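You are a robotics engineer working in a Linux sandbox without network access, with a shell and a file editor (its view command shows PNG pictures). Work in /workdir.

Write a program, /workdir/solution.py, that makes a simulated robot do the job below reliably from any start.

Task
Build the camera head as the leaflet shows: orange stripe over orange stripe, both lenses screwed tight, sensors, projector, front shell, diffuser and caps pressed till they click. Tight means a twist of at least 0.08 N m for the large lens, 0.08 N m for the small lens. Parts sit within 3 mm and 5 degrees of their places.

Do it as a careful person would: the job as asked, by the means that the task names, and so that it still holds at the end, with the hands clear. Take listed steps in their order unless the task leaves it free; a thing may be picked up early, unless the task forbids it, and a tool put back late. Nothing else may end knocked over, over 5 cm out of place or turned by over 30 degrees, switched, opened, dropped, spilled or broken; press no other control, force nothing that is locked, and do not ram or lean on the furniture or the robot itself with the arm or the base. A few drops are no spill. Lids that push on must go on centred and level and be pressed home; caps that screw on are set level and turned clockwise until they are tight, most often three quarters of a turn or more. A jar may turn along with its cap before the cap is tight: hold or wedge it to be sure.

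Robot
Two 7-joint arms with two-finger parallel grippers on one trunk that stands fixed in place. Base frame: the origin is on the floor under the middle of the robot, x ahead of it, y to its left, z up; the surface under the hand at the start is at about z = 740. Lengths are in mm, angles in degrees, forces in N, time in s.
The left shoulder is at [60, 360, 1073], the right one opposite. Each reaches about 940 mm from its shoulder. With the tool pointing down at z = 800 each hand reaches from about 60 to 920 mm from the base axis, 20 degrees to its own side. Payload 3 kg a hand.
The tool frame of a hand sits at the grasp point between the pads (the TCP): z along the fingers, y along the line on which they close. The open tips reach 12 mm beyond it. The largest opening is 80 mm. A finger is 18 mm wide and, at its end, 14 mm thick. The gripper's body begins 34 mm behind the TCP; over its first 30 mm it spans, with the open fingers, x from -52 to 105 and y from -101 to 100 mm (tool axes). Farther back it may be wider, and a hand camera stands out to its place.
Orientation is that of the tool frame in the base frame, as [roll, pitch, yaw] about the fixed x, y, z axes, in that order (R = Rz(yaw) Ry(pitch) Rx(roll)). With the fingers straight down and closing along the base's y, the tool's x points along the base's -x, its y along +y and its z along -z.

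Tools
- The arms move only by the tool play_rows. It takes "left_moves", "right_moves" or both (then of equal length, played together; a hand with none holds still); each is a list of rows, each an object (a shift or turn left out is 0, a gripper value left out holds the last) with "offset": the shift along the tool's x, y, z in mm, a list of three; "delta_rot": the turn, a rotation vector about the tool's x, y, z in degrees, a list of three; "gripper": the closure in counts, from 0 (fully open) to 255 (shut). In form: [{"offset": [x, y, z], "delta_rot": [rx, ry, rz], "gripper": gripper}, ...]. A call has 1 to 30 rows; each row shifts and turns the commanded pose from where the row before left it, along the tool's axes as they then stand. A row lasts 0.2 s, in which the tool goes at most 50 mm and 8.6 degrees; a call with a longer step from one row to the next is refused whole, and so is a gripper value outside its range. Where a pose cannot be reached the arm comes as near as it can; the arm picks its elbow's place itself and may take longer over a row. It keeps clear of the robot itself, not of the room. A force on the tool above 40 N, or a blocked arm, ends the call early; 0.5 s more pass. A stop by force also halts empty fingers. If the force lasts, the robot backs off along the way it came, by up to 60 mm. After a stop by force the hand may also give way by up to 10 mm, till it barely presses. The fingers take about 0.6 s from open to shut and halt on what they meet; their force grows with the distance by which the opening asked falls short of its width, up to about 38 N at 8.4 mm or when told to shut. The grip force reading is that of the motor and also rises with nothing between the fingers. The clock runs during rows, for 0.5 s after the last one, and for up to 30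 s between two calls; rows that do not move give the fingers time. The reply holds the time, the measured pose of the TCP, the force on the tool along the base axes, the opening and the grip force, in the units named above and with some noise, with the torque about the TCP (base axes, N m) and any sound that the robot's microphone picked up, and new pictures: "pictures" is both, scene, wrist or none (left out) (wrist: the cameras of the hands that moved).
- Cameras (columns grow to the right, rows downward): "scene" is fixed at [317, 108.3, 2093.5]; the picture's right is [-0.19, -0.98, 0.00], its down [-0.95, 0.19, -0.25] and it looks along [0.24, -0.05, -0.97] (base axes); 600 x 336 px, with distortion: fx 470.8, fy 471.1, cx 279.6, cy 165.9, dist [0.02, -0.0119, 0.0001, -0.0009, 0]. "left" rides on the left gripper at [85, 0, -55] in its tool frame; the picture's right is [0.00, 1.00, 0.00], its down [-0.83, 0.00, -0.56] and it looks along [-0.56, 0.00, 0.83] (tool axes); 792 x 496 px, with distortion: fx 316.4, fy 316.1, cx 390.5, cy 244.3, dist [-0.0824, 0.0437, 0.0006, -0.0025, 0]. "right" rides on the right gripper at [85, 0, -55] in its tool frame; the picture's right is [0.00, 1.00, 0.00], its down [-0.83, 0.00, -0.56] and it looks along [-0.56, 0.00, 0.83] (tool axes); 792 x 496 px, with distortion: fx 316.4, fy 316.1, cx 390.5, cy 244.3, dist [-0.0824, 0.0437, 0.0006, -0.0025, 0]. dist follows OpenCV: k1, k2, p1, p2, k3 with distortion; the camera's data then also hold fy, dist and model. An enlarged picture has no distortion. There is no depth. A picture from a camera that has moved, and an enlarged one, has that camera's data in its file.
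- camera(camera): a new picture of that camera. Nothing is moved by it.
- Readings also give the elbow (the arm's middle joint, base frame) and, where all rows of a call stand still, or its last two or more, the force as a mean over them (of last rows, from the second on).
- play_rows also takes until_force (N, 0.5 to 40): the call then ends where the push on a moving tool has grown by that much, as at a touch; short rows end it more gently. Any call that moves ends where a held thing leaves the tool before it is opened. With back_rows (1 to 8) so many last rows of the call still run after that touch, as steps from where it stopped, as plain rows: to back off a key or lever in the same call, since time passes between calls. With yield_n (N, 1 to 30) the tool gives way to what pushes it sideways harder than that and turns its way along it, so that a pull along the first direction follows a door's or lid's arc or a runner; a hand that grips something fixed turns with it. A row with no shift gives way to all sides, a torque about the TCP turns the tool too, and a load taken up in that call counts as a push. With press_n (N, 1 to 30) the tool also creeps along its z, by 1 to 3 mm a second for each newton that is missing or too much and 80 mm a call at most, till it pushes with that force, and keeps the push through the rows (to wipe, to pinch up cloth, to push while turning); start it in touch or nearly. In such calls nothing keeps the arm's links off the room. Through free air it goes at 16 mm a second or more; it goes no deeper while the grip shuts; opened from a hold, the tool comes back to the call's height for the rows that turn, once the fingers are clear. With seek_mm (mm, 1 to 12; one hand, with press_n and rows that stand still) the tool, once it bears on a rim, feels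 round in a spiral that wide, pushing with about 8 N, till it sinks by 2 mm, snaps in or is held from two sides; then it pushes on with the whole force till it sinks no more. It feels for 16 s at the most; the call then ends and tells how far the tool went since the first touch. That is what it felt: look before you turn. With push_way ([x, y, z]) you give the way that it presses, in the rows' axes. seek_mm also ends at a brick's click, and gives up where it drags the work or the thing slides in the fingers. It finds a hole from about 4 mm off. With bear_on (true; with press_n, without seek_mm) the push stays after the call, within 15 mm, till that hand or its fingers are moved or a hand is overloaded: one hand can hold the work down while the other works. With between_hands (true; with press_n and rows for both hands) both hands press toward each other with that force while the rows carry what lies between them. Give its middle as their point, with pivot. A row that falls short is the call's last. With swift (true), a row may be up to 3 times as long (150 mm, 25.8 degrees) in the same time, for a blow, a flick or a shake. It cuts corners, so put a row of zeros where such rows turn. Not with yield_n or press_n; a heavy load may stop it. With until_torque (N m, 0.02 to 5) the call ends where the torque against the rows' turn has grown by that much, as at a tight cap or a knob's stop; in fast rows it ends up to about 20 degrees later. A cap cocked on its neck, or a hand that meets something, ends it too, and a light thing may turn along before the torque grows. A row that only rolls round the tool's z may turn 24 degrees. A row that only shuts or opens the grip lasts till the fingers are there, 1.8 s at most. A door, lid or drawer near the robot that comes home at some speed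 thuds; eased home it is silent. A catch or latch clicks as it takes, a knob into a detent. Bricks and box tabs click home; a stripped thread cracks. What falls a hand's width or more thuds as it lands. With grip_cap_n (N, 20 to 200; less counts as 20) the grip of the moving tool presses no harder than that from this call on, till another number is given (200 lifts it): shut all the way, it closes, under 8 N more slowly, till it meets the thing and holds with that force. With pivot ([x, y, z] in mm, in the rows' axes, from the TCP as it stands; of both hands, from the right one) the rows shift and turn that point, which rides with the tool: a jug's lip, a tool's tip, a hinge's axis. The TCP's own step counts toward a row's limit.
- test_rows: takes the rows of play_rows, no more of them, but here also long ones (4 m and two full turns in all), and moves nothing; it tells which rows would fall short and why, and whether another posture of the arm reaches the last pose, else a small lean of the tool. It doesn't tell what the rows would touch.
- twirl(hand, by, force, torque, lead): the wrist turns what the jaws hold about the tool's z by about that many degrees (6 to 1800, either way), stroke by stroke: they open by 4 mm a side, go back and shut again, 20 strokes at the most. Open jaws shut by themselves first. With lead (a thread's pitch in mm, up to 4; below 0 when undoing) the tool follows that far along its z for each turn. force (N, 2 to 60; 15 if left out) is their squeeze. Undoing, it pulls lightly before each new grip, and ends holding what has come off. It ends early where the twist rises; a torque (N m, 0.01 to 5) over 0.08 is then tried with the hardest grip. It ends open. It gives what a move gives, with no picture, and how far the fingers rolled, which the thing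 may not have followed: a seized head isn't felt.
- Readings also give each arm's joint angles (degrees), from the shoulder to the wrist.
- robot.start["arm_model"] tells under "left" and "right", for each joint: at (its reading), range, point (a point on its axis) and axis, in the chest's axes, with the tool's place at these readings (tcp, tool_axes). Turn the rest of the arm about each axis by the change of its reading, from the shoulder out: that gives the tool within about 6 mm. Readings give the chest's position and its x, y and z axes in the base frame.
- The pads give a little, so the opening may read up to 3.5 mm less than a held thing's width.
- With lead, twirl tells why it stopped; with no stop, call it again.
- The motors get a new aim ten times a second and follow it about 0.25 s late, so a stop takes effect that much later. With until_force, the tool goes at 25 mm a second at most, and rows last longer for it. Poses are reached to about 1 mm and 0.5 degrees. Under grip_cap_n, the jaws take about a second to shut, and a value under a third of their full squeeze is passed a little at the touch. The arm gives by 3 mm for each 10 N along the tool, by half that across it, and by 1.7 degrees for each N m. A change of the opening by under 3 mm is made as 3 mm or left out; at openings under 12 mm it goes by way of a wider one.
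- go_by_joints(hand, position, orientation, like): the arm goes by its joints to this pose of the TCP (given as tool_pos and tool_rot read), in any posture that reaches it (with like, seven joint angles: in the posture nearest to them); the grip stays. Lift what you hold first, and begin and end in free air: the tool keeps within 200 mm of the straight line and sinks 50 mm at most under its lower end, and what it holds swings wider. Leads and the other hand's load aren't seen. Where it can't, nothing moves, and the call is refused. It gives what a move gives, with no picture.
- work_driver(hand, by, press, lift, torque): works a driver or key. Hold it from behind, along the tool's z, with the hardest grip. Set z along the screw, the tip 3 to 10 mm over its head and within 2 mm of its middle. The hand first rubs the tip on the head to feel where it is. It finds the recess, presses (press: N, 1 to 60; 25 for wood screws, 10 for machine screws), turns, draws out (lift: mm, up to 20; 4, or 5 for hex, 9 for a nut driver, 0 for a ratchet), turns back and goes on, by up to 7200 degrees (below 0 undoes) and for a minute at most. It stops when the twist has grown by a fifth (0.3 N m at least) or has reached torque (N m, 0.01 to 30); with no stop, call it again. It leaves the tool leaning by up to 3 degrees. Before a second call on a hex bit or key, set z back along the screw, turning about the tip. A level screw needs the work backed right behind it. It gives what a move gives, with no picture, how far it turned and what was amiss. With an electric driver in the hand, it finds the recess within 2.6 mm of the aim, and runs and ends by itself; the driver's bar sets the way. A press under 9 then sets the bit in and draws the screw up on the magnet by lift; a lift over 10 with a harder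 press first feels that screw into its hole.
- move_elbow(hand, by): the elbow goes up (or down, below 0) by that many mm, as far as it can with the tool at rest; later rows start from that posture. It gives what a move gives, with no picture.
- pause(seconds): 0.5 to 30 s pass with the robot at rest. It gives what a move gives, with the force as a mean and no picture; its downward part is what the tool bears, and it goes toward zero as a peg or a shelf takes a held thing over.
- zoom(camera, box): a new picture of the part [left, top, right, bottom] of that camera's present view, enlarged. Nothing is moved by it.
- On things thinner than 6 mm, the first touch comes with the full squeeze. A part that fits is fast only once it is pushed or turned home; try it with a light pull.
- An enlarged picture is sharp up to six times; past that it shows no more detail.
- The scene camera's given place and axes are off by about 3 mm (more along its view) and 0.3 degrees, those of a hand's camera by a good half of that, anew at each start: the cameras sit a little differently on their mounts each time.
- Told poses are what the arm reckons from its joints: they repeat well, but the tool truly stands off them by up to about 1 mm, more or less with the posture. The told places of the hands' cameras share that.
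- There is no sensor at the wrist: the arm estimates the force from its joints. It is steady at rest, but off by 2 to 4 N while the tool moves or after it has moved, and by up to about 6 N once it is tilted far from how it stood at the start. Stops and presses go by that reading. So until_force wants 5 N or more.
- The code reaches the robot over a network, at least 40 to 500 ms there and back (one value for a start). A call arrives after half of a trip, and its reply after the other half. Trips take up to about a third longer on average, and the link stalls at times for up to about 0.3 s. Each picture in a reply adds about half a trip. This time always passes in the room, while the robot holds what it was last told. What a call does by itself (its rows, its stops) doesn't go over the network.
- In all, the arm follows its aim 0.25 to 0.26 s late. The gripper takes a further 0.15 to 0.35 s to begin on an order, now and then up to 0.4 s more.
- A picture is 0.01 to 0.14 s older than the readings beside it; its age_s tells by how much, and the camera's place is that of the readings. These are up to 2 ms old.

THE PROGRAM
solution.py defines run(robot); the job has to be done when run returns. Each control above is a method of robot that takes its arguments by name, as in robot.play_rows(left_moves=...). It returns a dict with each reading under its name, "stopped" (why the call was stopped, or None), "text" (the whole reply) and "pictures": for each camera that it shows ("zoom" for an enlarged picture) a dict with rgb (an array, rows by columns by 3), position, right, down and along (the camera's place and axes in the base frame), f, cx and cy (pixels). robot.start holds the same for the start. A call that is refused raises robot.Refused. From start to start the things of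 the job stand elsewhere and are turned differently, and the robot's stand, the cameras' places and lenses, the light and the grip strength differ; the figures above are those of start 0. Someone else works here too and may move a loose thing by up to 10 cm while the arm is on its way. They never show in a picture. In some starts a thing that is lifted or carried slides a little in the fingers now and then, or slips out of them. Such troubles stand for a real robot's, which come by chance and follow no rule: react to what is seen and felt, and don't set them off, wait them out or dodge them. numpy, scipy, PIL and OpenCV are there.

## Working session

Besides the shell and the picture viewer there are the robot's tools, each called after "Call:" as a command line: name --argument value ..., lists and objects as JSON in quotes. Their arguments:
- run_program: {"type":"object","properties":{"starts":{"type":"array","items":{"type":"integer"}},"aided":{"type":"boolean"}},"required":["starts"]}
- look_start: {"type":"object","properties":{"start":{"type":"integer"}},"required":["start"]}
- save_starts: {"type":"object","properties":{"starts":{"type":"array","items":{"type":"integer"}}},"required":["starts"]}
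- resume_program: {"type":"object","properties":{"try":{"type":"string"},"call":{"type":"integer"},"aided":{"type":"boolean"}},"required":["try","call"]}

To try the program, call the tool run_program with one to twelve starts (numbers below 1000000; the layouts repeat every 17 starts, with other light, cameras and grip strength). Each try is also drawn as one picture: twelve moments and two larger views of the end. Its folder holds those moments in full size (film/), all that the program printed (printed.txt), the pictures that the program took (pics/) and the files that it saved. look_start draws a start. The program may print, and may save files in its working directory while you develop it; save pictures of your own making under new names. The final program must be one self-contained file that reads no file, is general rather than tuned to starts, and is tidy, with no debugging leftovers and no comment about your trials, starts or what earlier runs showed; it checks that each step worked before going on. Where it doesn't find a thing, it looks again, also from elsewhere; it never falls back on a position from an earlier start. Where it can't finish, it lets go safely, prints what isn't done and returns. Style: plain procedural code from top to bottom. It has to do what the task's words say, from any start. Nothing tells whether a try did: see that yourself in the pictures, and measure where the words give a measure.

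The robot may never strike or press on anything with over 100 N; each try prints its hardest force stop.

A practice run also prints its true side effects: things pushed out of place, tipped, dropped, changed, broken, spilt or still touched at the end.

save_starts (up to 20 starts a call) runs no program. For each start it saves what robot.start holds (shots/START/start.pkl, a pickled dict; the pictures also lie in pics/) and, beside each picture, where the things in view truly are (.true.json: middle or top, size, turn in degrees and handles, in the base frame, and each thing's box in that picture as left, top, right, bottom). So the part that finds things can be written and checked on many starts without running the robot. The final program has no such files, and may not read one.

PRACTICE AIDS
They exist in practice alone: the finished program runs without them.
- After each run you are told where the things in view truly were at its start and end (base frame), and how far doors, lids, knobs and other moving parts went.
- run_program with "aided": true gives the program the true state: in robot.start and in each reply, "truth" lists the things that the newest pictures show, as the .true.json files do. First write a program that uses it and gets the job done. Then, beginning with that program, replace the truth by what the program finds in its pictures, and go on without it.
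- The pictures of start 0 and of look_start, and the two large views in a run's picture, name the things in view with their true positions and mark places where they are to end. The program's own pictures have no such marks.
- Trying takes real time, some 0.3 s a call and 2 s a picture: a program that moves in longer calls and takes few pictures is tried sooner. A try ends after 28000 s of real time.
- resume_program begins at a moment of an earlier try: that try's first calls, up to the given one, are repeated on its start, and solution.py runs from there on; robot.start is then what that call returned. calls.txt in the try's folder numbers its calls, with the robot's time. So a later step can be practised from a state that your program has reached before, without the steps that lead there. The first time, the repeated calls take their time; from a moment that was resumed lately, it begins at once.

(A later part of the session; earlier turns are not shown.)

```bash
cd /workdir; cat src/e_plan.py
```

```text
# ---------------------------------------------------------------- choosing grips and places

TILTS = (0, 8, -8, 15, -15, 22, -22, 30, -28, 38)


def width(name, G):
    """The part's width between the pads with the grip G, which is the tool's pose in the part's frame."""
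    return thickness(name, G[:3, 1])


def spread(name, G):
    """The opening that just clears the part, which is more than its width if the grip is askew."""
    return 2 * np.abs(apply(inv(G), outline(solids_of(name)))[:, 1]).max()


def tip_depth(tilt):
    return 12 * np.cos(np.radians(tilt)) + 9 * abs(np.sin(np.radians(tilt)))


def grip(name, yaw, tilt):
    """A grip from above; a tilted tool stands higher, so that its tips reach no lower."""
    x, z = PARTS[name]['grip']
    return tool_pose((x, 0, max(z, solids_of(name)[:, 5].max() - 28) + max(tip_depth(tilt) - 12, 0)), yaw, tilt)


def lowest_tcp(tilt):
    """The least height over the table at which the tips and the hand's body clear it."""
    return max(tip_depth(tilt) + 2, 4.2 - apply(tool_pose((0, 0, 0), 0, tilt), BODY_CORNERS)[:, 2].min())


def flat_on_table(name, T):
    """Whether it is a long part that is neither upright nor stands on its end."""
    return PARTS[name]['long'] and not upright(T) and abs(T[2, 0]) < 0.7


def turning_grips(name, T):
    """Grips for a quarter turn of a part that is not upright at T; a long part goes by way of standing on its end.

    The camera is toward the end that is to come up, and the hand leans so that it can lean a quarter turn the other way."""
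    tilt, half_height = -35 if 'lens' in name else -32, thickness(name, T[2, :3]) / 2
    headings, ahead, depth = np.degrees(np.arctan2(T[1], T[0])), 0, 14
    if flat_on_table(name, T):
        yaws, ahead = [headings[0], headings[0] + 180], 0.3 * PARTS[name]['size'][0]
        depth = 2  # the pads have to meet the shell's open rim
    elif lying(T):
        yaws, half_length = [headings[2]], PARTS[name]['size'][2] / 2
        ahead = np.clip(lowest_tcp(tilt + 90) - half_length, 0, 0.4 * half_length)
    else:
        yaws = yaw_of(T) + np.arange(0, 360, PARTS[name]['turn'] or 15)
    above = max(lowest_tcp(tilt) - half_height, half_height - depth, 0)
    return [(0, inv(T) @ frame(middle_of(name, T), yaw) @ tool_pose((ahead, 0, above), 180, tilt)) for yaw in yaws]


def lifting_grips(name, T, most_skew):
    """Grips from above, each with its price, on a part that rests anyhow at T; the pads may have to square it up."""
    heights = apply(T, outline(solids_of(name)))[:, 2]
    point = np.r_[middle_of(name, T)[:2], max(heights.max() - (2 if flat_on_table(name, T) else 12), heights.min() + 14)]
    if upright(T):
        point = apply(T, grip(name, 0, 0)[:3, 3])
    level_axis = T[:3, np.abs(T[2, :3]).argmin()]
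    grips, shifts = [], np.array([0, 1, -1]) * (40 if PARTS[name]['long'] and abs(T[2, 0]) < 0.7 else 5.5)
    for yaw in np.degrees(np.arctan2(level_axis[1], level_axis[0])) + np.arange(0, 360, 15):
        closing = frame(yaw=yaw)[:3, 1]
        askew = skew(name, T, closing)
        if askew > most_skew or PARTS[name]['long'] and abs(closing @ T[:3, 0]) > 0.12:
            continue
        for tilt, rise, shift in itertools.product(TILTS + (45, 52), (0, 3, 6), shifts):
            z = max(point[2] + rise + max(tip_depth(tilt) - 12, 0), TABLE + lowest_tcp(tilt))
            if z < heights.max() + 8:
                G = inv(T) @ frame((*point[:2], z), yaw) @ tool_pose((shift, 0, 0), 0, tilt)
                grips.append((1.2 * askew + 4 * rise + 50 * bool(shift), G))
    return grips


def let_go_height(name):
    """The circuit board is let go on its pins just above its seat, where the fingers still clear the walls."""
    return 2.3 if name == 'circuit board' else 0.0


def strain(hand, T, gap, points, least):
    """How awkward the pose is, the more so if it has failed before; infinite if it is out of reach or leaves the
    hand less than the least room."""
    if not in_reach(hand, T, 4) or not in_reach(hand, raised(T, 50), 4):
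        return np.inf
    clear = room(T, gap, points)
    if clear < least:
        return np.inf
    bend, aside = wrist_bend(hand, T)
    turn = abs(wrist_turn(hand, T)) + np.degrees(np.arctan2(aside, max(bend, 0) + 20))
    failures = sum(h == hand and norm(untwist(inv(P) @ T)) < 25 for h, P in S['failed'])
    return (max(stretch(hand, T) - 675, 0) / 2 + max(turn - 120, 0) / 2 + turn / 30 + 3 * max(aside / 2 - bend - 5, 0)
            + abs(tilt_of(T)) + 3 * max(least + 7 - clear, 0) + 35 * failures)


def pick_strain(hand, name, T, G, points):
    """The strain of a grip on the part at T, with a small price on a change of hand or yaw, so that plans last."""
    change = 6 if hand in S['parked'] else min(abs(wrap(yaw_of(T @ G) - yaw_of(S['aim'][hand]))) / 10, 5)
    return strain(hand, T @ G, spread(name, G) + 9, points, 3) + change


def best_seat(hand, name, G, points):
    """The least strain with which the hand brings the part to its seat with this grip, and the part's turn there."""
    is_round = PARTS[name]['turn'] == 0
    options = [(np.inf, 0)]
    for turn in range(0, 360, 15 if is_round else max(PARTS[name]['turn'], 180)):
        T = raised(seat_of(name, turn), let_go_height(name)) @ G
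        askew = abs(wrap(yaw_of(T) - yaw_of(S['at'][BASE]), 180)) if is_round else 0
        if askew < 38:
            options.append((strain(hand, T, width(name, G) + 7, points, 2 if is_round else 0.1) + askew / 6, turn))
    return min(options)


def fitting_grips(name):
    """The grips with which the part can go in: a lens needs an upright tool, a part that clicks nearly so."""
    yaws = (90, -90) if name == 'heat block' else (0, 180) if PARTS[name]['turn'] else range(0, 360, 15)
    tilts = TILTS[:1 if 'lens' in name else 3 if PARTS[name]['clicks'] else 7]
    return [grip(name, yaw, tilt) for tilt in tilts for yaw in yaws]


def seat_in_reach(name):
    points = obstacles(name)
    return any(best_seat(hand, name, G, points)[0] < np.inf for G in fitting_grips(name) for hand in HANDS)


def fitting_plan(name, T, points):
    """The best (cost, hand, grip) that takes the part from the pose T to its seat."""
    best = np.inf, None, None
    for G, hand in itertools.product(fitting_grips(name), HANDS):
        cost = pick_strain(hand, name, T, G, points) + (3 * abs(tilt_of(G)) if PARTS[name]['clicks'] else 0)
        if cost < best[0]:
            best = min(best, (cost + best_seat(hand, name, G, points)[0], hand, G), key=cost_of)
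    return best


def lifting_plan(name, T, grips, points):
    """The best (cost, hand, grip) out of these grips, each with its price, that lifts the part from the pose T."""
    best = np.inf, None, None
    for (price, G), hand in itertools.product(sorted(grips, key=lambda g: g[0] + abs(tilt_of(T @ g[1]))), HANDS):
        if price + abs(tilt_of(T @ G)) < best[0]:
            best = min(best, (price + pick_strain(hand, name, T, G, points), hand, G), key=cost_of)
    return best


def next_plan(name, T, points):
    """The plan that fits the part, or turns it up if it has tipped over; a part that leans can do neither."""
    if not is_level(name, T):
        return np.inf, None, None
    return fitting_plan(name, T, points) if upright(T) else lifting_plan(name, T, turning_grips(name, T), points)


def fetching_plan(name, T, points, most_skew=42):
    """The plan that just lifts the part, to set it down in a better place."""
    return lifting_plan(name, T, lifting_grips(name, T, most_skew), points)


def cost_of(plan):
    return plan[0]


def choose(name):
    """What to do next with the part: (whether it goes straight to its seat or is turned up, hand, grip), or None."""
    points, T = obstacles(name), S['at'][name]
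    plan, direct = next_plan(name, T, points), True
    if plan[0] > 90:
        cost, hand, G = fetching_plan(name, T, points)
        if cost + (1000 if name in S['set down'] else 60) < plan[0]:
            plan, direct = (cost, hand, G), False
    log('plan', name, direct, round(plan[0], 1), plan[1], None if plan[2] is None else (round(yaw_of(plan[2])), round(tilt_of(plan[2]))))
    return (direct, *plan[1:]) if plan[0] < np.inf else None


def will_be_hemmed_in(name):
    """Whether the growing assembly will leave the hand little room to take this part when its turn comes."""
    before = list(PARTS)[:list(PARTS).index(name)]
    others = obstacles(name, *before)
    built = np.vstack([others] + [apply(seat_of(n), filled(PARTS[n]['model']['solids'])) for n in before])
    without, with_it = [fetching_plan(name, S['at'][name], points, 1)[0] for points in (others, built)]
    return with_it > without + 45


def ends_in_reach(T):
    """Whether both ends of the back shell at the pose T are well within reach of a hand that points down."""
    return all(any(in_reach(hand, T @ tool_pose((x, 0, 40), yaw), 25) for hand in HANDS for yaw in (0, 180))
               for x in (-78, 78))


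def free_place(hand, name, G, rest):
    """A pose on the table where the hand can set the part down on this rest, and go on from there; or None."""
    points, rest = obstacles(name), raised(rest, max(lowest_tcp(tilt_of(rest @ G)) - 1.9 - (rest @ G)[2, 3], 0))
    radius = max(PARTS[name]['size']) / 2 + 3
    grid = np.array([(x, y, TABLE) for x in range(380, 740, 20) for y in range(-320, 321, 20)], float)
    clear = KDTree(points[:, :2]).query(grid[:, :2])[0] - radius
    near = S['aim'][hand][:2, 3] if name == BASE else (S['at'][BASE][:2, 3] + (520, 0)) / 2
    order = np.argsort(norm(grid[:, :2] - near, axis=1) + 6 * np.maximum(55 - clear, 0))
    best = np.inf, None
    for k, i in enumerate(order[clear[order] > (-25 if radius > 60 else 15)][::3]):
        if any(norm(P[:2, 3] - grid[i, :2]) < 50 for _, P in S['failed']):
            continue
        for turn in (0, 25, -25, 50, -50, 75, -75, 100, -100, 125, -125, 150, -150, 180):
            T = frame(grid[i], yaw_of(S['aim'][hand]) - yaw_of(rest @ G) + turn) @ rest
            cost = strain(hand, T @ G, width(name, G) + 12, points, 2) - abs(tilt_of(T @ G)) + k + abs(turn) / 20
            if cost < best[0] and distance(points, solids_of(name), T) > 15:
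                if name == BASE:
                    cost += abs(turn) if ends_in_reach(T) else np.inf
                elif name == S['step'] or not upright(T):
                    cost += min(next_plan(name, T, points)[0], 200)
                best = min(best, (cost, T), key=cost_of)
        if best[0] < k + (45 if upright(rest) else 100):
            break
    return best[1]
```

```bash
cd /workdir; cat src/f_task.py
```

```text
# ---------------------------------------------------------------- taking a part and setting it down


def holds(hand):
    """Whether the part is still between the fingers; one that is not counts as lost on the hand's last way."""
    if S['held']:
        name, held = S['held']
        if -3.6 < reading(hand, 'finger_gap') - width(name, inv(held)) < 2.5:
            S['held at'] = measured(hand)
            return True
        log('DROPPED', name, reading(hand, 'finger_gap'), measured(hand), S['held at'])
        back = (S['held at'] - measured(hand))[:2, 3]
        place = measured(hand)[:2, 3] + unit(back) * min(norm(back), 40)
        S['at'][name], S['held'] = frame((*place, TABLE)), None
        S['lost'].add(name)
        set_gap(hand, max(reading(hand, 'finger_gap') + 8, 20))
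        go(hand, raised(measured(hand), 60))
    return False


def take(hand, name, G):
    """Measures the part from above and from between the fingers, then grips it; tells whether it holds it."""
    if elbow_astray(hand):
        park(hand)
    before = S['at'][name]
    T, points = before @ G, obstacles(name)
    gap = max(np.minimum(spread(name, G) + np.array([9, 12, 16]), 80), key=lambda gap: min(room(T, gap, points), 10) + gap / 100)
    set_gap(hand, gap)
    level = tool_pose(T[:3, 3] + 75 * Z, yaw_of(T))
    if not travel(hand, [*open_views(hand, level, [(55, 0), (25, 0), (0, 0)]), raised(T, 75)][0]):
        S['failed'].append((hand, T))
        return False
    above = inspect(hand, name, any_way=name != BASE and on_table(name, before))
    T = S['at'][name] @ G
    if not above or norm(untwist(inv(before) @ S['at'][name])[3:]) > 20 or room(T, gap, points) < 1.5 or not in_reach(hand, T):
        return False
    there = travel(hand, raised(T, 58)) and (lower(hand, T, 5) < 1.5 or lower(hand, T, 2) < 1.5)
    if there and abs(tilt_of(T)) < 31:  # beyond that the camera looks too flat along the table
        pic = snap(hand, around(solids_of(name), S['at'][name], 8))
        views = [(view, covers(view, name)) for view in (pic, above)]
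        turn = free_turn(name, before, 2)
        there = fit_level(views[:1], model_of(name), S['at'][name], 3, turn)[1] > 0.45
        both = fit_level(views, model_of(name), S['at'][name], 1, turn, 0.7)[0]
        log('at grip', there, (both - S['at'][name])[:3, 3].round(2), keep=pic)
        T = both @ G
    if not there:
        log('NOT THERE', name, measured(hand), T)
        S['lost'].add(name)
        S['failed'].append((hand, T))
        go(hand, raised(S['aim'][hand], 70))
        return False
    go(hand, T)
    set_gap(hand, 0)
    # The pads centre the part and square it up; along them it stays where it was.
    d = untwist(inv(T) @ measured(hand))
    held = squared(name, inv(G), Y)
    S['held'] = name, twist(np.array([-d[0], -middle_of(name, held)[1], -d[2], 0, -d[4], 0])) @ held
    S['taken at'] = S['at'].pop(name) if name != BASE else S['at'][name]
    S['held at'], S['grip'], S['seen'] = T, T, S['held'][1]
    log('gripped', reading(hand, 'finger_gap'), reading(hand, 'grip_force'))
    if not holds(hand):
        S['failed'].append((hand, T))
        return False
    follow_slide(hand, first=True)
    go(hand, raised(T, 25), step=10)
    return holds(hand)


def follow_slide(hand, first=False):
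    """Looks whether the part has slid in the fingers and takes that up; tells whether its pose there is known.

    Small differences at the first look are the camera's own, and later looks are compared with that one."""
    now = seen_in_hand(hand)
    if now is None:
        return False
    name, held = S['held']
    slide = now @ inv(S['seen'])
    d = untwist(slide)
    if norm(d[:3]) > (1.2 if first else 0.8) or abs(d[4]) > 1.4:
        log('SLID', name, d.round(1), first)
        S['held'], S['seen'] = (name, slide @ held), now
    elif first:
        S['seen'] = now
    return True


def clings(hand, name, held, play, left_at):
    """Whether the camera sees that the part has come along with one of the opened fingers."""
    pic = snap(hand, around(solids_of(name), measured(hand) @ held, 20))
    poses = [left_at] + [pic['tool'] @ frame((0, side * play / 2, 0)) @ held for side in (-1, 1)]
    stays, *comes = [fit([(pic, model_of(name), [pic['fingers']])], T, (2, 2, 2, 0, 0, 0), (2,) * 6, pic['tool'])[1] for T in poses]
    log('clings?', round(stays, 2), np.round(comes, 2), keep=pic)
    return max(comes) > max(stays, 0.6)


def release(hand, play=7):
    """Takes the push off the part, opens the fingers and draws them clear; a pad that clings is rocked loose."""
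    (name, held), T = S['held'], measured(hand)
    away = -T[:3, 2] if tilt_of(T) > 45 else Z
    move(hand, T, step=3)
    set_gap(hand, width(name, inv(held)) + play)
    S['held'], unloaded = None, reading(hand, 'force')[2]
    for rock in (8, -8, 14, -14):
        move(hand, *[frame(20 * away) @ T] * 4, step=10)
        log('lifted', unloaded, reading(hand, 'force')[2])
        pulls = reading(hand, 'force')[2] < min(unloaded - 4.5, -3) and abs(tilt_of(T)) < 25
        if not pulls and not (PARTS[name]['long'] and clings(hand, name, held, play, T @ held)):
            break
        log('CLINGS')
        lower(hand, T, 5, 12)
        move(hand, T @ frame(pitch=rock), T, until_force=20)
    go(hand, frame(65 * away) @ T, step=20)


def set_down(hand, turn_up=False):
    """Sets the held part down on a free place, else where it came from; with turn_up after a quarter turn."""
    name, held = S['held']
    rest = resting(name, S['grip'] @ frame(pitch=90 * turn_up) @ held)
    for last in (False, False, True):
        T = None if last or BASE in S['lost'] else free_place(hand, name, inv(S['held'][1]), rest)
        log('set down', name, T)
        T = S['taken at'] if T is None else T
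        there = travel(hand, raised(T @ inv(S['held'][1]), 30))
        if holds(hand) and there:
            follow_slide(hand)
            goal = raised(T @ inv(S['held'][1]), -0.7)
            there = go(hand, raised(goal, 12), step=10) and (lower(hand, goal, 2) < 4 or lower(hand, goal, 1) < 9)
        if not holds(hand):
            return
        if there or last:
            release(hand, 12)
            S['at'][name] = T if T is S['taken at'] else at_height(T, TABLE + rest[2, 3])
            S['set down'].add(name)
            return
        S['failed'].append((hand, T @ inv(held)))
        go(hand, raised(measured(hand), 40))


def move_aside(name):
    """Lifts a part and sets it down in a better place; tells whether a hand could get at it."""
    for _ in range(4):
        if name in S['lost'] and not find_again(name):
            return False
        cost, hand, G = fetching_plan(name, S['at'][name], obstacles(name))
        log('aside', name, round(cost, 1))
        if cost == np.inf:
            return False
        if take(hand, name, G):
            set_down(hand)
            return True
    return False


def drag(name):
    """Draws a part that no grip can get at into the open, with the shut fingers bearing on its top; tells whether
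    a hand could get there."""
    T, points = S['at'][name], obstacles(name)
    top = np.r_[middle_of(name, T)[:2], apply(T, outline(solids_of(name)))[:, 2].max()]
    ways = [55 * frame(yaw=yaw)[:3, 0] for yaw in range(0, 360, 20)]
    way = max(ways, key=lambda w: sum(distance(points, solids_of(name), frame(s * w) @ T) for s in (0.2, 0.5, 1)) - w[0] / 20)
    poses = [(hand, tool_pose(top + tip_depth(tilt) * Z, yaw, tilt))
             for hand in HANDS for yaw in range(0, 360, 20) for tilt in TILTS + (45, 52)]
    cost, hand, P = min(((strain(h, P, 0, points, 2) + strain(h, frame(way) @ P, 0, points, 2), h, P) for h, P in poses), key=cost_of)
    log('drag', name, round(cost, 1), hand, P, way.round())
    if cost == np.inf:
        return False
    set_gap(hand, 0)
    if travel(hand, raised(P, 20)):
        lower(hand, raised(P, -6), 1.5, 6)
        move(hand, *[S['aim'][hand]] * 5, frame(way) @ S['aim'][hand], step=5, press_n=8)
        log('dragged', measured(hand), reading(hand, 'force'))
        S['aim'][hand] = measured(hand)
        go(hand, raised(S['aim'][hand], 70), step=20)
    S['lost'].add(name)
    return True


def make_room(name):
    """Moves a loose neighbour that keeps the hand from the part, or else the part itself; tells whether it could."""
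    T = S['at'][name]
    beside = sorted((n for n in S['at'] if n not in (name, BASE)), key=lambda n: norm((S['at'][n] - T)[:2, 3]))
    for count in range(1, 4):
        if fetching_plan(name, T, obstacles(name, *beside[:count]))[0] < np.inf:
            return any(move_aside(n) for n in beside[:count][::-1]) or drag(name)
    return drag(name)


# ---------------------------------------------------------------- putting a part in

# Where a part that meets the rim of its seat is tried next, along and across the pads.
SHIFTS = np.array(sorted(itertools.product((0, 0.8, -0.8, 1.6, -1.6), (0, 0.7, -0.7, 1.4, -1.4)), key=norm)[:17])
HARDEST_PUSH = 35


def hover(name, turn):
    """The tool's pose with the held part over its seat, clear of all that is built."""
    return at_height(seat_of(name, turn), TABLE + solids_of(BASE)[:, 5].max() + 18) @ inv(S['held'][1])


def measure_seat(hand, name, turn):
    """Measures the part that takes this one up from two places, and ends over it; gives the seat's pose, or None."""
    if PARTS[name]['long']:  # a long part hides all that is under it
        looks = open_views(hand, raised(hover(name, turn), 25), [(0, 75), (0, -75), (0, 110), (0, -110)])[:2]
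    else:
        looks = open_views(hand, raised(hover(name, turn), 15), [(55, 0), (30, 0), (0, 50), (0, -50), (-40, 0)])[:1] + [None]
    pics = []
    for look in looks:
        if not travel(hand, hover(name, turn) if look is None else look):
            return None
        pic = inspect(hand, BASE) if not pics or look is not None else snap(hand, around(solids_of(name), seat_of(name), 28))
        if pic is None:
            return None
        pics.append(pic)
    if not pics:
        return None
    base = PARTS[name]['base']
    T, matched = fit_level([(pic, covers(pic, base)) for pic in pics], model_of(base), seat_of(base), 1.2,
                           free_turn(base, frame(), 0.6), 0.7)
    log('seat', round(matched, 2), untwist(inv(seat_of(base)) @ T)[[0, 1, 2, 5]].round(2), keep=pics[-1])
    if matched < 0.5 or looks[-1] is not None and not travel(hand, hover(name, turn)):
        return None
    return T @ inv(PARTS[base]['seat']) @ PARTS[name]['seat'] @ frame(yaw=turn)


def enter(hand, name, seat, shifts):
    """Lowers the held part into its seat, with these shifts in turn while it meets the rim; tells whether it is in."""
    p, rubber = PARTS[name], 'bumper' in name
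    if rubber:  # its slot is a close fit, and narrows in a hard grip
        shifts = shifts * (0.75, 0.55)
        set_gap(hand, 0, 20)
    for count, shift in enumerate(shifts):
        if count % 3 == 0 and not follow_slide(hand) and count == 0:
            return False
        goal = frame(frame(yaw=yaw_of(S['aim'][hand]))[:3, :2] @ shift) @ seat @ inv(S['held'][1])
        if 'lens' in name and (abs(S['held'][1][0, 3]) > 1.3 or abs(tilt_of(goal)) > 2):
            return False  # it would wobble round the tool's axis
        if rubber and count == 0:  # passes the shell's top edge on the outside
            outside = frame(2.2 * seat[:3, 0]) @ goal
            go(hand, raised(outside, 52), step=10)
            lower(hand, raised(outside, 44), 2)
        if not go(hand, raised(goal, p['rim'] + 3), step=12):
            return False
        error = (measured(hand) - goal)[:2, 3]  # log
        bottom = let_go_height(name) or -4.5
        height = lower(hand, raised(goal, bottom), *((2.0, 14) if rubber else (1.2, 8))) + bottom
        log('touch', tuple(shift.round(2).tolist()), round(height, 2), error.round(2), (measured(hand) - goal)[:2, 3].round(2), np.array(reading(hand, 'force')), S['clicked'])
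        if not holds(hand) or height < -3.7:
            return False
        if height < p['entered']:
            return True
        move(hand, at_height(S['aim'][hand], goal[2, 3] + p['rim'] + 3), step=8)
    return False


def press(hand, most):
    """Pushes straight down, step by step, till a click is heard or the push is at its most.

    The arm gives askew under load, so the aim yields to the sideways force that grows with the push."""
    at_touch = np.array(reading(hand, 'force'))
    for _ in range(24):
        force = np.array(reading(hand, 'force'))
        spare = most - force[2]
        if S['clicked'] or spare < 2:
            break
        step = np.r_[0.12 * (force - at_touch)[:2], -min(2.2, GIVE * spare)]
        if not move(hand, frame(step) @ S['aim'][hand], step=1.3):
            break
    log('pressed', np.array(reading(hand, 'force')), round((measured(hand) - S['aim'][hand])[2, 3], 1), S['clicked'])


def push_home(hand, name):
    """Presses on the part's top with the fingers shut."""
    top = seat_of(name) @ frame((PARTS[name]['grip'][0], 0, PARTS[name]['size'][2] + 12))
    T = tool_pose(top[:3, 3], yaw_of(S['aim'][hand]))
    set_gap(hand, 0)
    if travel(hand, raised(T, PARTS[name]['rim'] + 12)):
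        lower(hand, raised(T, -3), 1.5)
        press(hand, HARDEST_PUSH if PARTS[name]['clicks'] else 12)
        move(hand, measured(hand), step=3)
        go(hand, raised(T, 65), step=20)


def twirl(hand, by, torque):
    """Turns what is between the fingers, clockwise above zero; tells whether the twist rose to this torque."""
    S['reply'] = S['robot'].twirl(hand=hand, by=by, force=25, torque=torque, lead=float(np.sign(by)))
    S['aim'][hand] = measured(hand)
    log('twirl', measured(hand), S['reply'].get('fingers rolled'), S['reply']['stopped'])
    return 'torque asked' in (S['reply']['stopped'] or '')


def screw(hand):
    """Runs the lens down its thread and tightens it well beyond the twist asked for; tells whether it is tight.

    A lens that gets tight in under three turns is cocked."""
    rolled = 0
    for _ in range(5):
        stopped = twirl(hand, 800, 0.12)
        rolled += S['reply']['fingers rolled']
        if stopped and twirl(hand, 40, 0.24):
            return rolled > 1080
    return False


def unscrew(hand):
    """Turns the lens back out and keeps hold of it."""
    twirl(hand, -1800, 0.6)
    set_gap(hand, 0)


def picture_of_seat(hand, name):
    """A picture of the assembly with this part in it, and all that may hide the rest of the assembly there."""
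    pic = snap(hand, np.vstack([around(solids_of(BASE), S['at'][BASE], 12), around(solids_of(name), seat_of(name), 8)]))
    return pic, covers(pic, BASE) + [(solids_of(name), seat_of(name))]


def follow_turn(hand, name):
    """Measures the assembly anew, as it may have turned along with this lens."""
    views = [picture_of_seat(hand, name)]
    guesses = [seat_of(name, turn) @ inv(PARTS[name]['seat']) for turn in range(0, -41, -8)]
    T, matched = max((fit_level(views, model_of(BASE), T, 6, 5) for T in guesses), key=lambda f: f[1])
    log('turned', round(matched, 2), T, keep=views[0][0])
    if matched > 0.55:
        S['at'][BASE] = T
    else:
        S['lost'].add(BASE)


def height_over_seat(hand, name):
    """How far the part stands above its seat as the camera sees it, from several places if need be; or None.

    The assembly is measured in the same picture, so that the camera's own errors cancel."""
    looks = open_views(hand, raised(S['aim'][hand], 10), [(40, 0), (0, 50), (0, -50), (-40, 0)])
    for look in [None, *looks[:2]]:
        if look is not None:
            travel(hand, look)
        pic, hiding = picture_of_seat(hand, name)
        reach = 2.5 if look is None else 4
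        seat = fit_level([(pic, hiding)], model_of(BASE), S['at'][BASE], reach, reach, 1.5)[0] @ PARTS[name]['seat']
        fits = [fit([(pic, model_of(name), covers(pic, name))], raised(seat, z), (0, 0, 3.5, 0, 0, 0), (0.3, 0.3, 9, 0.1, 0.1, 0.1))
                for z in np.arange(0, PARTS[name]['rim'] + 3, 5)]
        T, matched = max(fits, key=lambda f: f[1])
        log('seated', name, round(matched, 2), untwist(inv(seat) @ T)[2].round(2), keep=pic)
        if matched > 0.62:
            return (T - seat)[2, 3]
    return None


def see_home(hand, name):
    """Checks that the part in its seat is home, and pushes it if it stands high; one that isn't counts as loose again."""
    clicks = PARTS[name]['clicks']
    for pushed in (False, True):
        if clicks and S['clicked']:
            return True
        height = height_over_seat(hand, name)
        if height is not None and abs(height) < (1.2 * pushed if clicks else 2.2):
            return True
        if pushed or not clicks and (height or 0) <= 0:
            break
        log('PUSH HOME')
        push_home(hand, name)
    log('NOT HOME', name, height)
    S['at'][name] = raised(seat_of(name), height or 0)
    if height is None:
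        S['lost'].add(name)
    return False


def make_fast(hand, name, seat):
    """Presses or screws the part home and lets go; tells whether it is home."""
    clicks = PARTS[name]['clicks']
    if 'lens' in name:
        if not screw(hand):
            unscrew(hand)
            return False
        release(hand)
        follow_turn(hand, name)
        return True
    if clicks or (measured(hand) @ S['held'][1] - seat)[2, 3] > 3:
        press(hand, HARDEST_PUSH if clicks else 20)
    log('home', name, round((measured(hand) @ S['held'][1] - seat)[2, 3], 2), S['clicked'])
    release(hand)
    return see_home(hand, name)


def put_in(hand, name, G):
    """Brings the held part to its seat and makes it fast; tells whether it is."""
    turn = best_seat(hand, name, G, obstacles())[1]
    seat = measure_seat(hand, name, turn)
    if not holds(hand):
        return False
    S['clicked'] = False
    # A sensor's slot is hidden, and fits its connector one way in two: what meets the rim at first is turned.
    keyed = PARTS[name]['turn'] == 90
    if seat is not None and enter(hand, name, seat, SHIFTS[:3] if keyed and name not in S['turned'] else SHIFTS):
        return make_fast(hand, name, seat)
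    if S['held'] and seat is not None:
        go(hand, hover(name, turn), step=12)
    if S['held'] and seat is not None and keyed:
        S['held'], S['seen'] = (name, S['held'][1] @ frame(yaw=90)), S['seen'] @ frame(yaw=90)
        S['taken at'] = S['taken at'] @ frame(yaw=90)
        S['turned'].add(name)
    else:
        S['failed'].append((hand, seat_of(name, turn) @ G))
    return False


def fell_into_seat(name):
    """Whether the part that was just found again lies in its seat, and is home there after a push at most."""
    off = inv(seat_of(name)) @ S['at'][name]
    turn = max(lean_of(off), abs(wrap(yaw_of(off), PARTS[name]['turn'] or 1)))
    if 'lens' in name or norm(off[:2, 3]) > 2.5 or off[2, 3] > PARTS[name]['entered'] + 1 or turn > 5:
        return False
    poses = [(hand, seat_of(name) @ tool_pose((0, 0, 90), yaw)) for hand in HANDS for yaw in (0, 180)]
    hand, T = min(poses, key=lambda pose: strain(*pose, 0, obstacles(), 5) + 6 * (pose[0] in S['parked']))
    S['clicked'] = False
    return travel(hand, T) and see_home(hand, name)


def build_in(name):
    """Takes one step after another till the part is in its seat; tells whether it is."""
    for _ in range(20):
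        if BASE in S['lost'] and not find_again(BASE):
            return False
        if name in S['lost']:
            if not find_again(name):
                return False
            S['turned'].discard(name)
            if fell_into_seat(name):
                del S['at'][name]
                return True
            continue
        if not seat_in_reach(name):
            if not move_aside(BASE):
                return False
            continue
        step = choose(name)
        if step is None:
            if not make_room(name):
                return False
            continue
        direct, hand, G = step
        if take(hand, name, G):
            if direct and upright(S['taken at']) and put_in(hand, name, G):
                return True
            if holds(hand):
                set_down(hand, turn_up=direct and not upright(S['taken at']))
    return False


def set_up(robot):
    """Parks the hands and finds how their cameras sit; tells whether that worked."""
    S.update({'robot': robot, 'reply': robot.start, 'at': {}, 'fitted': [BASE], 'held': None, 'clicked': False, 'failed': [],
              'lost': set(), 'parked': set(), 'set down': set(), 'turned': set(), 'leaflet': np.zeros((0, 3)), 'paper': []})
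    S['aim'] = {hand: measured(hand) for hand in HANDS}
    S['mount'] = {hand: MOUNT for hand in HANDS}
    S['balance'] = {hand: white_balance(hand) for hand in HANDS}
    S['shoulder'] = {hand: np.add(robot.start['chest position'], robot.start['arm_model'][hand]['point'][0]) for hand in HANDS}
    for hand in HANDS:
        park(hand)
    return all(any(calibrate(hand) for _ in range(3)) for hand in HANDS)


def build():
    """Fits the parts in the leaflet's order, and stops at the first that cannot be fitted."""
    for name in list(PARTS)[1:]:
        S['step'], S['failed'] = name, []
        log('=====', name, *[np.round(reading(h, 'joint angles')) for h in HANDS])
        for later in [n for n in S['at'] if n not in (BASE, name)]:
            if will_be_hemmed_in(later):
                move_aside(later)
        if not build_in(name):
            return
        S['fitted'].append(name)


def run(robot):
    try:
        if set_up(robot) and find(list(PARTS), least=6):
            build()
    except robot.Refused as refusal:
        print('A move was refused:', refusal)
        S['aim'] = {hand: measured(hand) for hand in HANDS}
    for hand in HANDS:
        if hand not in S['parked'] and holds(hand):
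            set_down(hand)
        park(hand)
    left = [name for name in PARTS if name not in S['fitted']]
    print('Not fitted: ' + ', '.join(left) if left else 'The camera head is built.')
```

```bash
cd /workdir; cat src/c_fit.py src/c_sweep.py
```

```text
# ---------------------------------------------------------------- fitting a shape to the edges in a picture


def project(pic, points):
    C = apply(inv(pic['T']), points)
    return pic['f'] * C[..., :2] / np.maximum(C[..., 2:], 1.0) + (pic['cx'], pic['cy'])


def on_plane(pic, uv, z):
    """Where the rays through these pixels meet the level plane at the height z."""
    uv = (np.asarray(uv, float) - (pic['cx'], pic['cy'])) / pic['f']
    rays = np.concatenate([uv, np.ones_like(uv[..., :1])], -1) @ pic['T'][:3, :3].T
    eye = pic['T'][:3, 3]
    return eye + rays * (z - eye[2]) / np.minimum(rays[..., 2:], -1e-3)


def hidden(points, eye, solids, T, grow):
    """Which of the points the solids at the pose T hide from the eye."""
    points, eye = apply(inv(T), points), apply(inv(T), eye)
    d = eye - points
    d[np.abs(d) < 1e-6] = 1e-6
    out = np.zeros(len(points), bool)
    for x, y, hx, hy, z0, z1, is_round in solids:
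        a = (np.array([x - hx, y - hy, z0]) - grow - points) / d
        b = (np.array([x + hx, y + hy, z1]) + grow - points) / d
        near, far = np.minimum(a, b).max(1), np.maximum(a, b).min(1)
        if is_round:
            e = points[:, :2] - (x, y)
            dd = (d[:, :2] ** 2).sum(1)
            mid = -(e * d[:, :2]).sum(1) / dd
            half = np.sqrt(np.maximum(mid ** 2 - ((e ** 2).sum(1) - (hx + grow) ** 2) / dd, 0))
            near, far = np.maximum(near, mid - half), np.minimum(far, mid + half)
        out |= np.maximum(near, 0) < np.minimum(far, 1)
    return out


def contour(model, eye):
    """Points, directions and weights of the model's edges as they show from the eye, in the model's frame."""
    E = model['edges']
    points, along, n1, n2, r = E[:, :3], E[:, 3:6], E[:, 6:9], E[:, 9:12], E[:, 12:]
    view = unit(eye - points)
    a, b = (n1 * view).sum(1) > 0, (n2 * view).sum(1) > 0
    out = unit(np.cross(along, view))
    out *= np.sign((out * (n1 + n2)).sum(1, keepdims=True))
    crease = a & b
    out[crease] = unit(n1 + n2)[crease]
    points, along, weight = [points + r * out], [along], [np.where(crease & (r[:, 0] > 0), 0.3, 1.0) * (a | b)]
    for x, y, radius, _, z0, z1, is_round in model['solids']:
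        if is_round:
            e = eye[:2] - (x, y)
            spread = np.arccos(radius / max(norm(e), radius))
            z = np.linspace(z0 + 0.7, z1 - 0.7, 2 + int((z1 - z0) / 1.6))
            for angle in np.arctan2(e[1], e[0]) + np.array([-spread, spread]):
                points.append(np.stack([0 * z + x + radius * np.cos(angle), 0 * z + y + radius * np.sin(angle), z], 1))
                along.append(np.tile(Z, (len(z), 1)))
                weight.append(np.full(len(z), float(spread > 0.3)))
    return np.vstack(points), np.vstack(along), np.concatenate(weight)


def visible_edges(pic, model, T, covers, pivot):
    """The edge samples in view: pixels, normals, weights, pixels per mm, and their shift for a twist about pivot."""
    eye = pic['T'][:3, 3]
    points, along, weight = contour(model, apply(inv(T), eye))
    points, along = apply(T, points), along @ T[:3, :3].T
    uv = project(pic, points)
    height, width = pic['tone'].shape[:2]
    scale = pic['f'] / norm(points - eye, axis=1)
    tangent = project(pic, points + along) - uv
    keep = (weight > 0) & (uv > 4).all(1) & (uv < (width - 5, height - 5)).all(1) & (norm(tangent, axis=1) > 0.25 * scale)
    keep &= ~hidden(points, eye, model['solids'], T, -0.45)
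    for solids, at in covers:
        keep &= ~hidden(points, eye, solids, at, 0.8)
    points, uv, weight, scale = points[keep], uv[keep], weight[keep], scale[keep]
    normal = unit(tangent[keep])[:, ::-1] * (1, -1)
    local = apply(inv(pivot), points)
    shifts = [((project(pic, apply(pivot @ twist(0.01 * d), local)) - uv) * normal).sum(1) / 0.01 for d in np.eye(6)]
    return uv, normal, weight, scale, np.array(shifts).T


def edge_profiles(pic, uv, normal, reach):
    """How strongly the colour changes across each edge sample, from -reach to reach pixels, in units of the grain."""
    s = np.arange(-reach - 1, reach + 2)
    tangent = normal[:, ::-1] * (1, -1)
    total = 0
    for k in (-3, -1.5, 0, 1.5, 3):
        at = (uv + k * tangent)[:, None] + s[None, :, None] * normal[:, None]
        total = total + cv2.remap(pic['tone'], at.astype(np.float32), None, cv2.INTER_LINEAR, borderMode=cv2.BORDER_REPLICATE)
    return norm(total[:, 2:] - total[:, :-2], axis=2) / 5


def tone_of(rgb):
    """The picture smoothed a little and scaled so that its grain gives changes of about 1 in the edge profiles."""
    tone = cv2.GaussianBlur(np.sqrt(rgb.astype(np.float32) + 8), (0, 0), 0.9)
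    streaks = cv2.blur(tone, (7, 1))
    return tone / max(np.percentile(norm(streaks[2::4] - streaks[:-2:4], axis=2), 40), 0.03)


def nearest_edges(strength, sigma):
    """For each profile the offset of its best peak near the middle, and how clear that peak is (0 to 1)."""
    reach = strength.shape[1] // 2
    s = np.arange(-reach, reach + 1)
    peak = np.zeros(strength.shape, bool)
    peak[:, 1:-1] = (strength[:, 1:-1] >= strength[:, :-2]) & (strength[:, 1:-1] > strength[:, 2:])
    score = peak * strength / (strength + 15) * np.exp(-0.5 * (s / sigma[:, None]) ** 2)
    best = np.clip(score.argmax(1), 1, 2 * reach - 1)
    rows = np.arange(len(best))
    a, b, c = strength[rows, best - 1], strength[rows, best], strength[rows, best + 1]
    offset = s[best] + np.clip(0.5 * (a - c) / np.minimum(a - 2 * b + c, -1e-6), -0.5, 0.5)
    contrast = np.maximum(b - np.minimum(strength[:, :4].mean(1), strength[:, -4:].mean(1)), 0) / (1.8 + 0.15 * b)
    return offset, contrast ** 4 / (contrast ** 4 + 1) * (score.max(1) > 0)


def search_edges(pic, model, T, covers, pivot, span):
    """The twist within +-span, out of a grid, that lays the most edge samples on edges of the picture.

    An edge counts by how much it stands out from the calmer of its two sides."""
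    uv, normal, weight, scale, shifts = visible_edges(pic, model, T, covers, pivot)
    if len(uv) < 15:
        return np.zeros(6)
    pixels = np.sqrt((shifts ** 2).mean(0)) * span
    step = max(0.2 * scale.mean(), 1.0)
    while np.prod(2 * np.ceil(pixels / step) + 1) > 12000:
        step *= 1.2
    axes = [np.linspace(-s, s, 2 * int(np.ceil(p / step)) + 1) for s, p in zip(span, pixels)]
    grid = np.array(list(itertools.product(*axes)))
    aside = int(2 * step + scale.mean()) + 2
    reach = int((np.abs(shifts) @ span).max()) + 2
    strength = edge_profiles(pic, uv, normal, reach + aside) ** 2
    strength = cv2.GaussianBlur(strength / (strength + 25), (0, 0), sigmaX=step, sigmaY=1e-3)
    strength = strength[:, aside:-aside] - np.minimum(strength[:, :-2 * aside], strength[:, 2 * aside:])
    index = np.rint(grid @ shifts.T).astype(int) + reach
    score = strength[np.arange(len(uv)), index] @ weight
    return grid[np.argmax(score * (1 - 0.03 * ((grid / np.maximum(span, 1e-6)) ** 2).sum(1)))]


def fit(views, T, span, slack, axes=None):
    """The pose near T that matches the views, each (picture, model, covers), and the share of edges that match.

    span is the range that is searched and slack the doubt about T, both as twists about axes (T's own by default).
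    """
    pivot = T if axes is None else axes
    local = inv(pivot) @ T
    span, slack = np.array(span, float), np.array(slack, float)
    d = np.zeros(6)
    for share in (1.0, 0.3) if span.any() else ():
        at = pivot @ twist(d)
        d = d + search_edges(views[0][0], views[0][1], at @ local, views[0][2], at, share * span)
    matched = 0.0
    for sigma in (0.9, 0.6, 0.4, 0.3, 0.3, 0.25):
        H, g = np.diag(1 / slack ** 2), -d / slack ** 2
        hits = total = 0.0
        at = pivot @ twist(d)
        for pic, model, covers in views:
            uv, normal, weight, scale, shifts = visible_edges(pic, model, at @ local, covers, at)
            if len(uv) < 15:
                continue
            width = np.maximum(sigma * scale, 1.2)
            error, clear = nearest_edges(edge_profiles(pic, uv, normal, int(3 * width.max()) + 4), width)
            w = weight * clear / (1 + (2 * error / width) ** 2) / (0.3 * scale) ** 2
            H, g = H + shifts.T @ (shifts * w[:, None]), g + shifts.T @ (w * error)
            hits += (weight * (np.abs(error) < 1.2 * width) * np.minimum(1.3 * clear, 1)).sum()
            total += weight.sum()
        d = d + np.linalg.solve(H, g)
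        matched = hits / max(total, 1)
    return pivot @ twist(d) @ local, matched


# ---------------------------------------------------------------- finding a part that may rest anyhow, also on others


def edge_distances(pic):
    """For eight directions of the normal, how many pixels each place is from the nearest such edge."""
    dx, dy = [cv2.Sobel(pic['tone'], cv2.CV_32F, *order) for order in ((1, 0), (0, 1))]
    edges = cv2.Canny(np.int16(4 * dx), np.int16(4 * dy), 70, 120, L2gradient=True) > 0
    normal = np.degrees(np.arctan2(2 * (dx * dy).sum(2), (dx ** 2 - dy ** 2).sum(2))) / 2
    return np.array([cv2.distanceTransform(np.uint8(~edges | (np.abs(wrap(normal - a, 180)) > 22)), cv2.DIST_L2, 3)
                     for a in np.arange(0, 180, 22.5)])


def pixels(pic, points):
    """The rows and columns of the points, held within the picture."""
    uv = np.clip(np.rint(project(pic, points)), 0, np.array(pic['rgb'].shape[1::-1]) - 1).astype(int)
    return uv[..., 1], uv[..., 0]


def likeness(clue, edges, inside, R, p, blur):
    """How well a picture's edges and colours suit a part at each of many poses, with the rotations R and places p."""
    pic, distances, colour = clue
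    eye, Rt = pic['T'][:3, 3], R.transpose(0, 2, 1)
    view = (eye - p)[:, None] @ R - edges[:, :3]
    seen = ((view * edges[:, 6:9]).sum(2) > 0) | ((view * edges[:, 9:12]).sum(2) > 0)
    points = p[:, None] + edges[:, :3] @ Rt
    along = project(pic, points + edges[:, 3:6] @ Rt) - project(pic, points)
    normal = np.rint(np.arctan2(along[..., 0], -along[..., 1]) * 8 / np.pi).astype(int) % 8
    off = distances[(normal, *pixels(pic, points))] * norm(eye - p, axis=1, keepdims=True) / pic['f']
    on_edges = (seen / (1 + (off / blur) ** 2)).sum(1) / (seen.sum(1) + 0.1 * len(edges))
    return on_edges + 0.6 * colour[pixels(pic, p[:, None] + inside @ Rt)].mean(1)


def height_map(known, place):
    """A function that tells how high the table and the known things reach at points near this place."""
    heights, corner = np.full((600, 600), TABLE, np.float32), place - 300
    tops = [apply(T, outline([solid])) for solids, T in known for solid in solids]
    for top in sorted(tops, key=lambda points: points[:, 2].max()):
        cv2.fillConvexPoly(heights, np.int32(hull(top[:, :2] - corner)), top[:, 2].max())
    return lambda points: heights[(points[..., 1] - corner[1]).astype(int), (points[..., 0] - corner[0]).astype(int)]


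def random_rests(name, inside, place, reach, height_at, rng):
    """Many rotations and places of the part's middle, within reach of the place and resting on what is there."""
    count, lean = (70000, 7) if PARTS[name]['long'] else (30000, 20)
    angles = np.c_[90 * rng.integers(4, size=count), rng.choice([0, 0, 90, 90, 180], count), rng.uniform(0, 360, count)]
    leans = rng.normal(0, lean, (count, 3)) * rng.integers(2, size=(count, 1))
    R = (Rotation.from_rotvec(leans, degrees=True) * Rotation.from_euler('zyz', angles, degrees=True)).as_matrix()
    p = np.c_[place + rng.uniform(-reach, reach, (count, 2)), np.zeros(count)]
    points = p[:, None] + inside @ R.transpose(0, 2, 1)
    p[:, 2] = (height_at(points) - points[..., 2]).max(1)
    return R, p


def search_pose(views, name, place, reach, known, hints):
    """The part's best pose near this place in the views, each (picture, covers), and the share of edges that match.

    Random poses climb toward a better likeness; the best of them and the hints are fitted."""
    rng, model, middle = np.random.default_rng(0), model_of(name), middle_of(name, frame())
    edges = rng.permutation(model['edges'])[:70] - np.r_[middle, np.zeros(10)]
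    inside = np.vstack([rng.permutation(points)[:20] for points in (outline(model['solids']), filled(model['solids']))]) - middle
    colour = {'black': 'dark', 'grey': 'thing', 'silver': 'thing'}.get(PARTS[name]['colour'], PARTS[name]['colour'])
    clues = [(pic, edge_distances(pic), masks_of(pic)[colour]) for pic, _ in views]
    height_at, radius = height_map(known, place), norm(inside, axis=1).mean()

    def scores(R, p, blur):
        return sum(likeness(clue, edges, 0.9 * inside, R, p, blur) for clue in clues) * (p[:, 2] > height_at(p))

    R, p = random_rests(name, inside, place, reach, height_at, rng)
    score = scores(R, p, 3)
    for count, blur in ((1200, 3), (600, 2.2), (300, 1.6), (150, 1.2), (70, 0.9), (30, 0.7)):
        best = np.argsort(-score)[:count]
        R, p = R[best], p[best]
        for step in (blur, blur / 2):
            jitter = rng.normal(0, step, (count * 12, 6)) * (np.arange(count * 12) % 12 > 0)[:, None]
            R = Rotation.from_rotvec(jitter[:, 3:] / radius).as_matrix() @ R.repeat(12, 0)
            p = p.repeat(12, 0) + jitter[:, :3]
            score = scores(R, p, blur)
            best = score.reshape(count, 12).argmax(1) + 12 * np.arange(count)
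            R, p, score = R[best], p[best], score[best]
    guesses = [twist(np.r_[p[i], Rotation.from_matrix(R[i]).as_rotvec(degrees=True)]) @ frame(-middle) for i in np.argsort(-score)[:12]]
    if PARTS[name]['long']:
        guesses += [turned_about_middle(name, T, 180 * X) for T in guesses[:4]]
    else:
        guesses.append(recognise_any_rest(views[0][0], name, frame((*p[score.argmax(), :2], TABLE)), views[0][1])[0])
    guesses = [T for guess in guesses + hints for T in (guess, reversed_pose(name, guess))]
    for _ in range(2):
        fits = [fit([(pic, model, covers) for pic, covers in views], T, np.zeros(6), (3, 3, 3, 8, 8, 8), frame(middle_of(name, T)))
                for T in guesses]
        fits = [(T, matched) for T, matched in fits if apply(T, middle + inside)[:, 2].min() > TABLE - 6
                and any(mask[pixels(pic, apply(T, middle + 0.9 * inside))].mean() > 0.3 for pic, _, mask in clues)]
        fits.sort(key=lambda f: -sum(merit(pic, name, *f, covers) for pic, covers in views) * (1 + 0.05 * upright(f[0])))
        guesses = [T for T, _ in fits[:5]]
    return fits[0] if fits else (frame(), 0.0)
```

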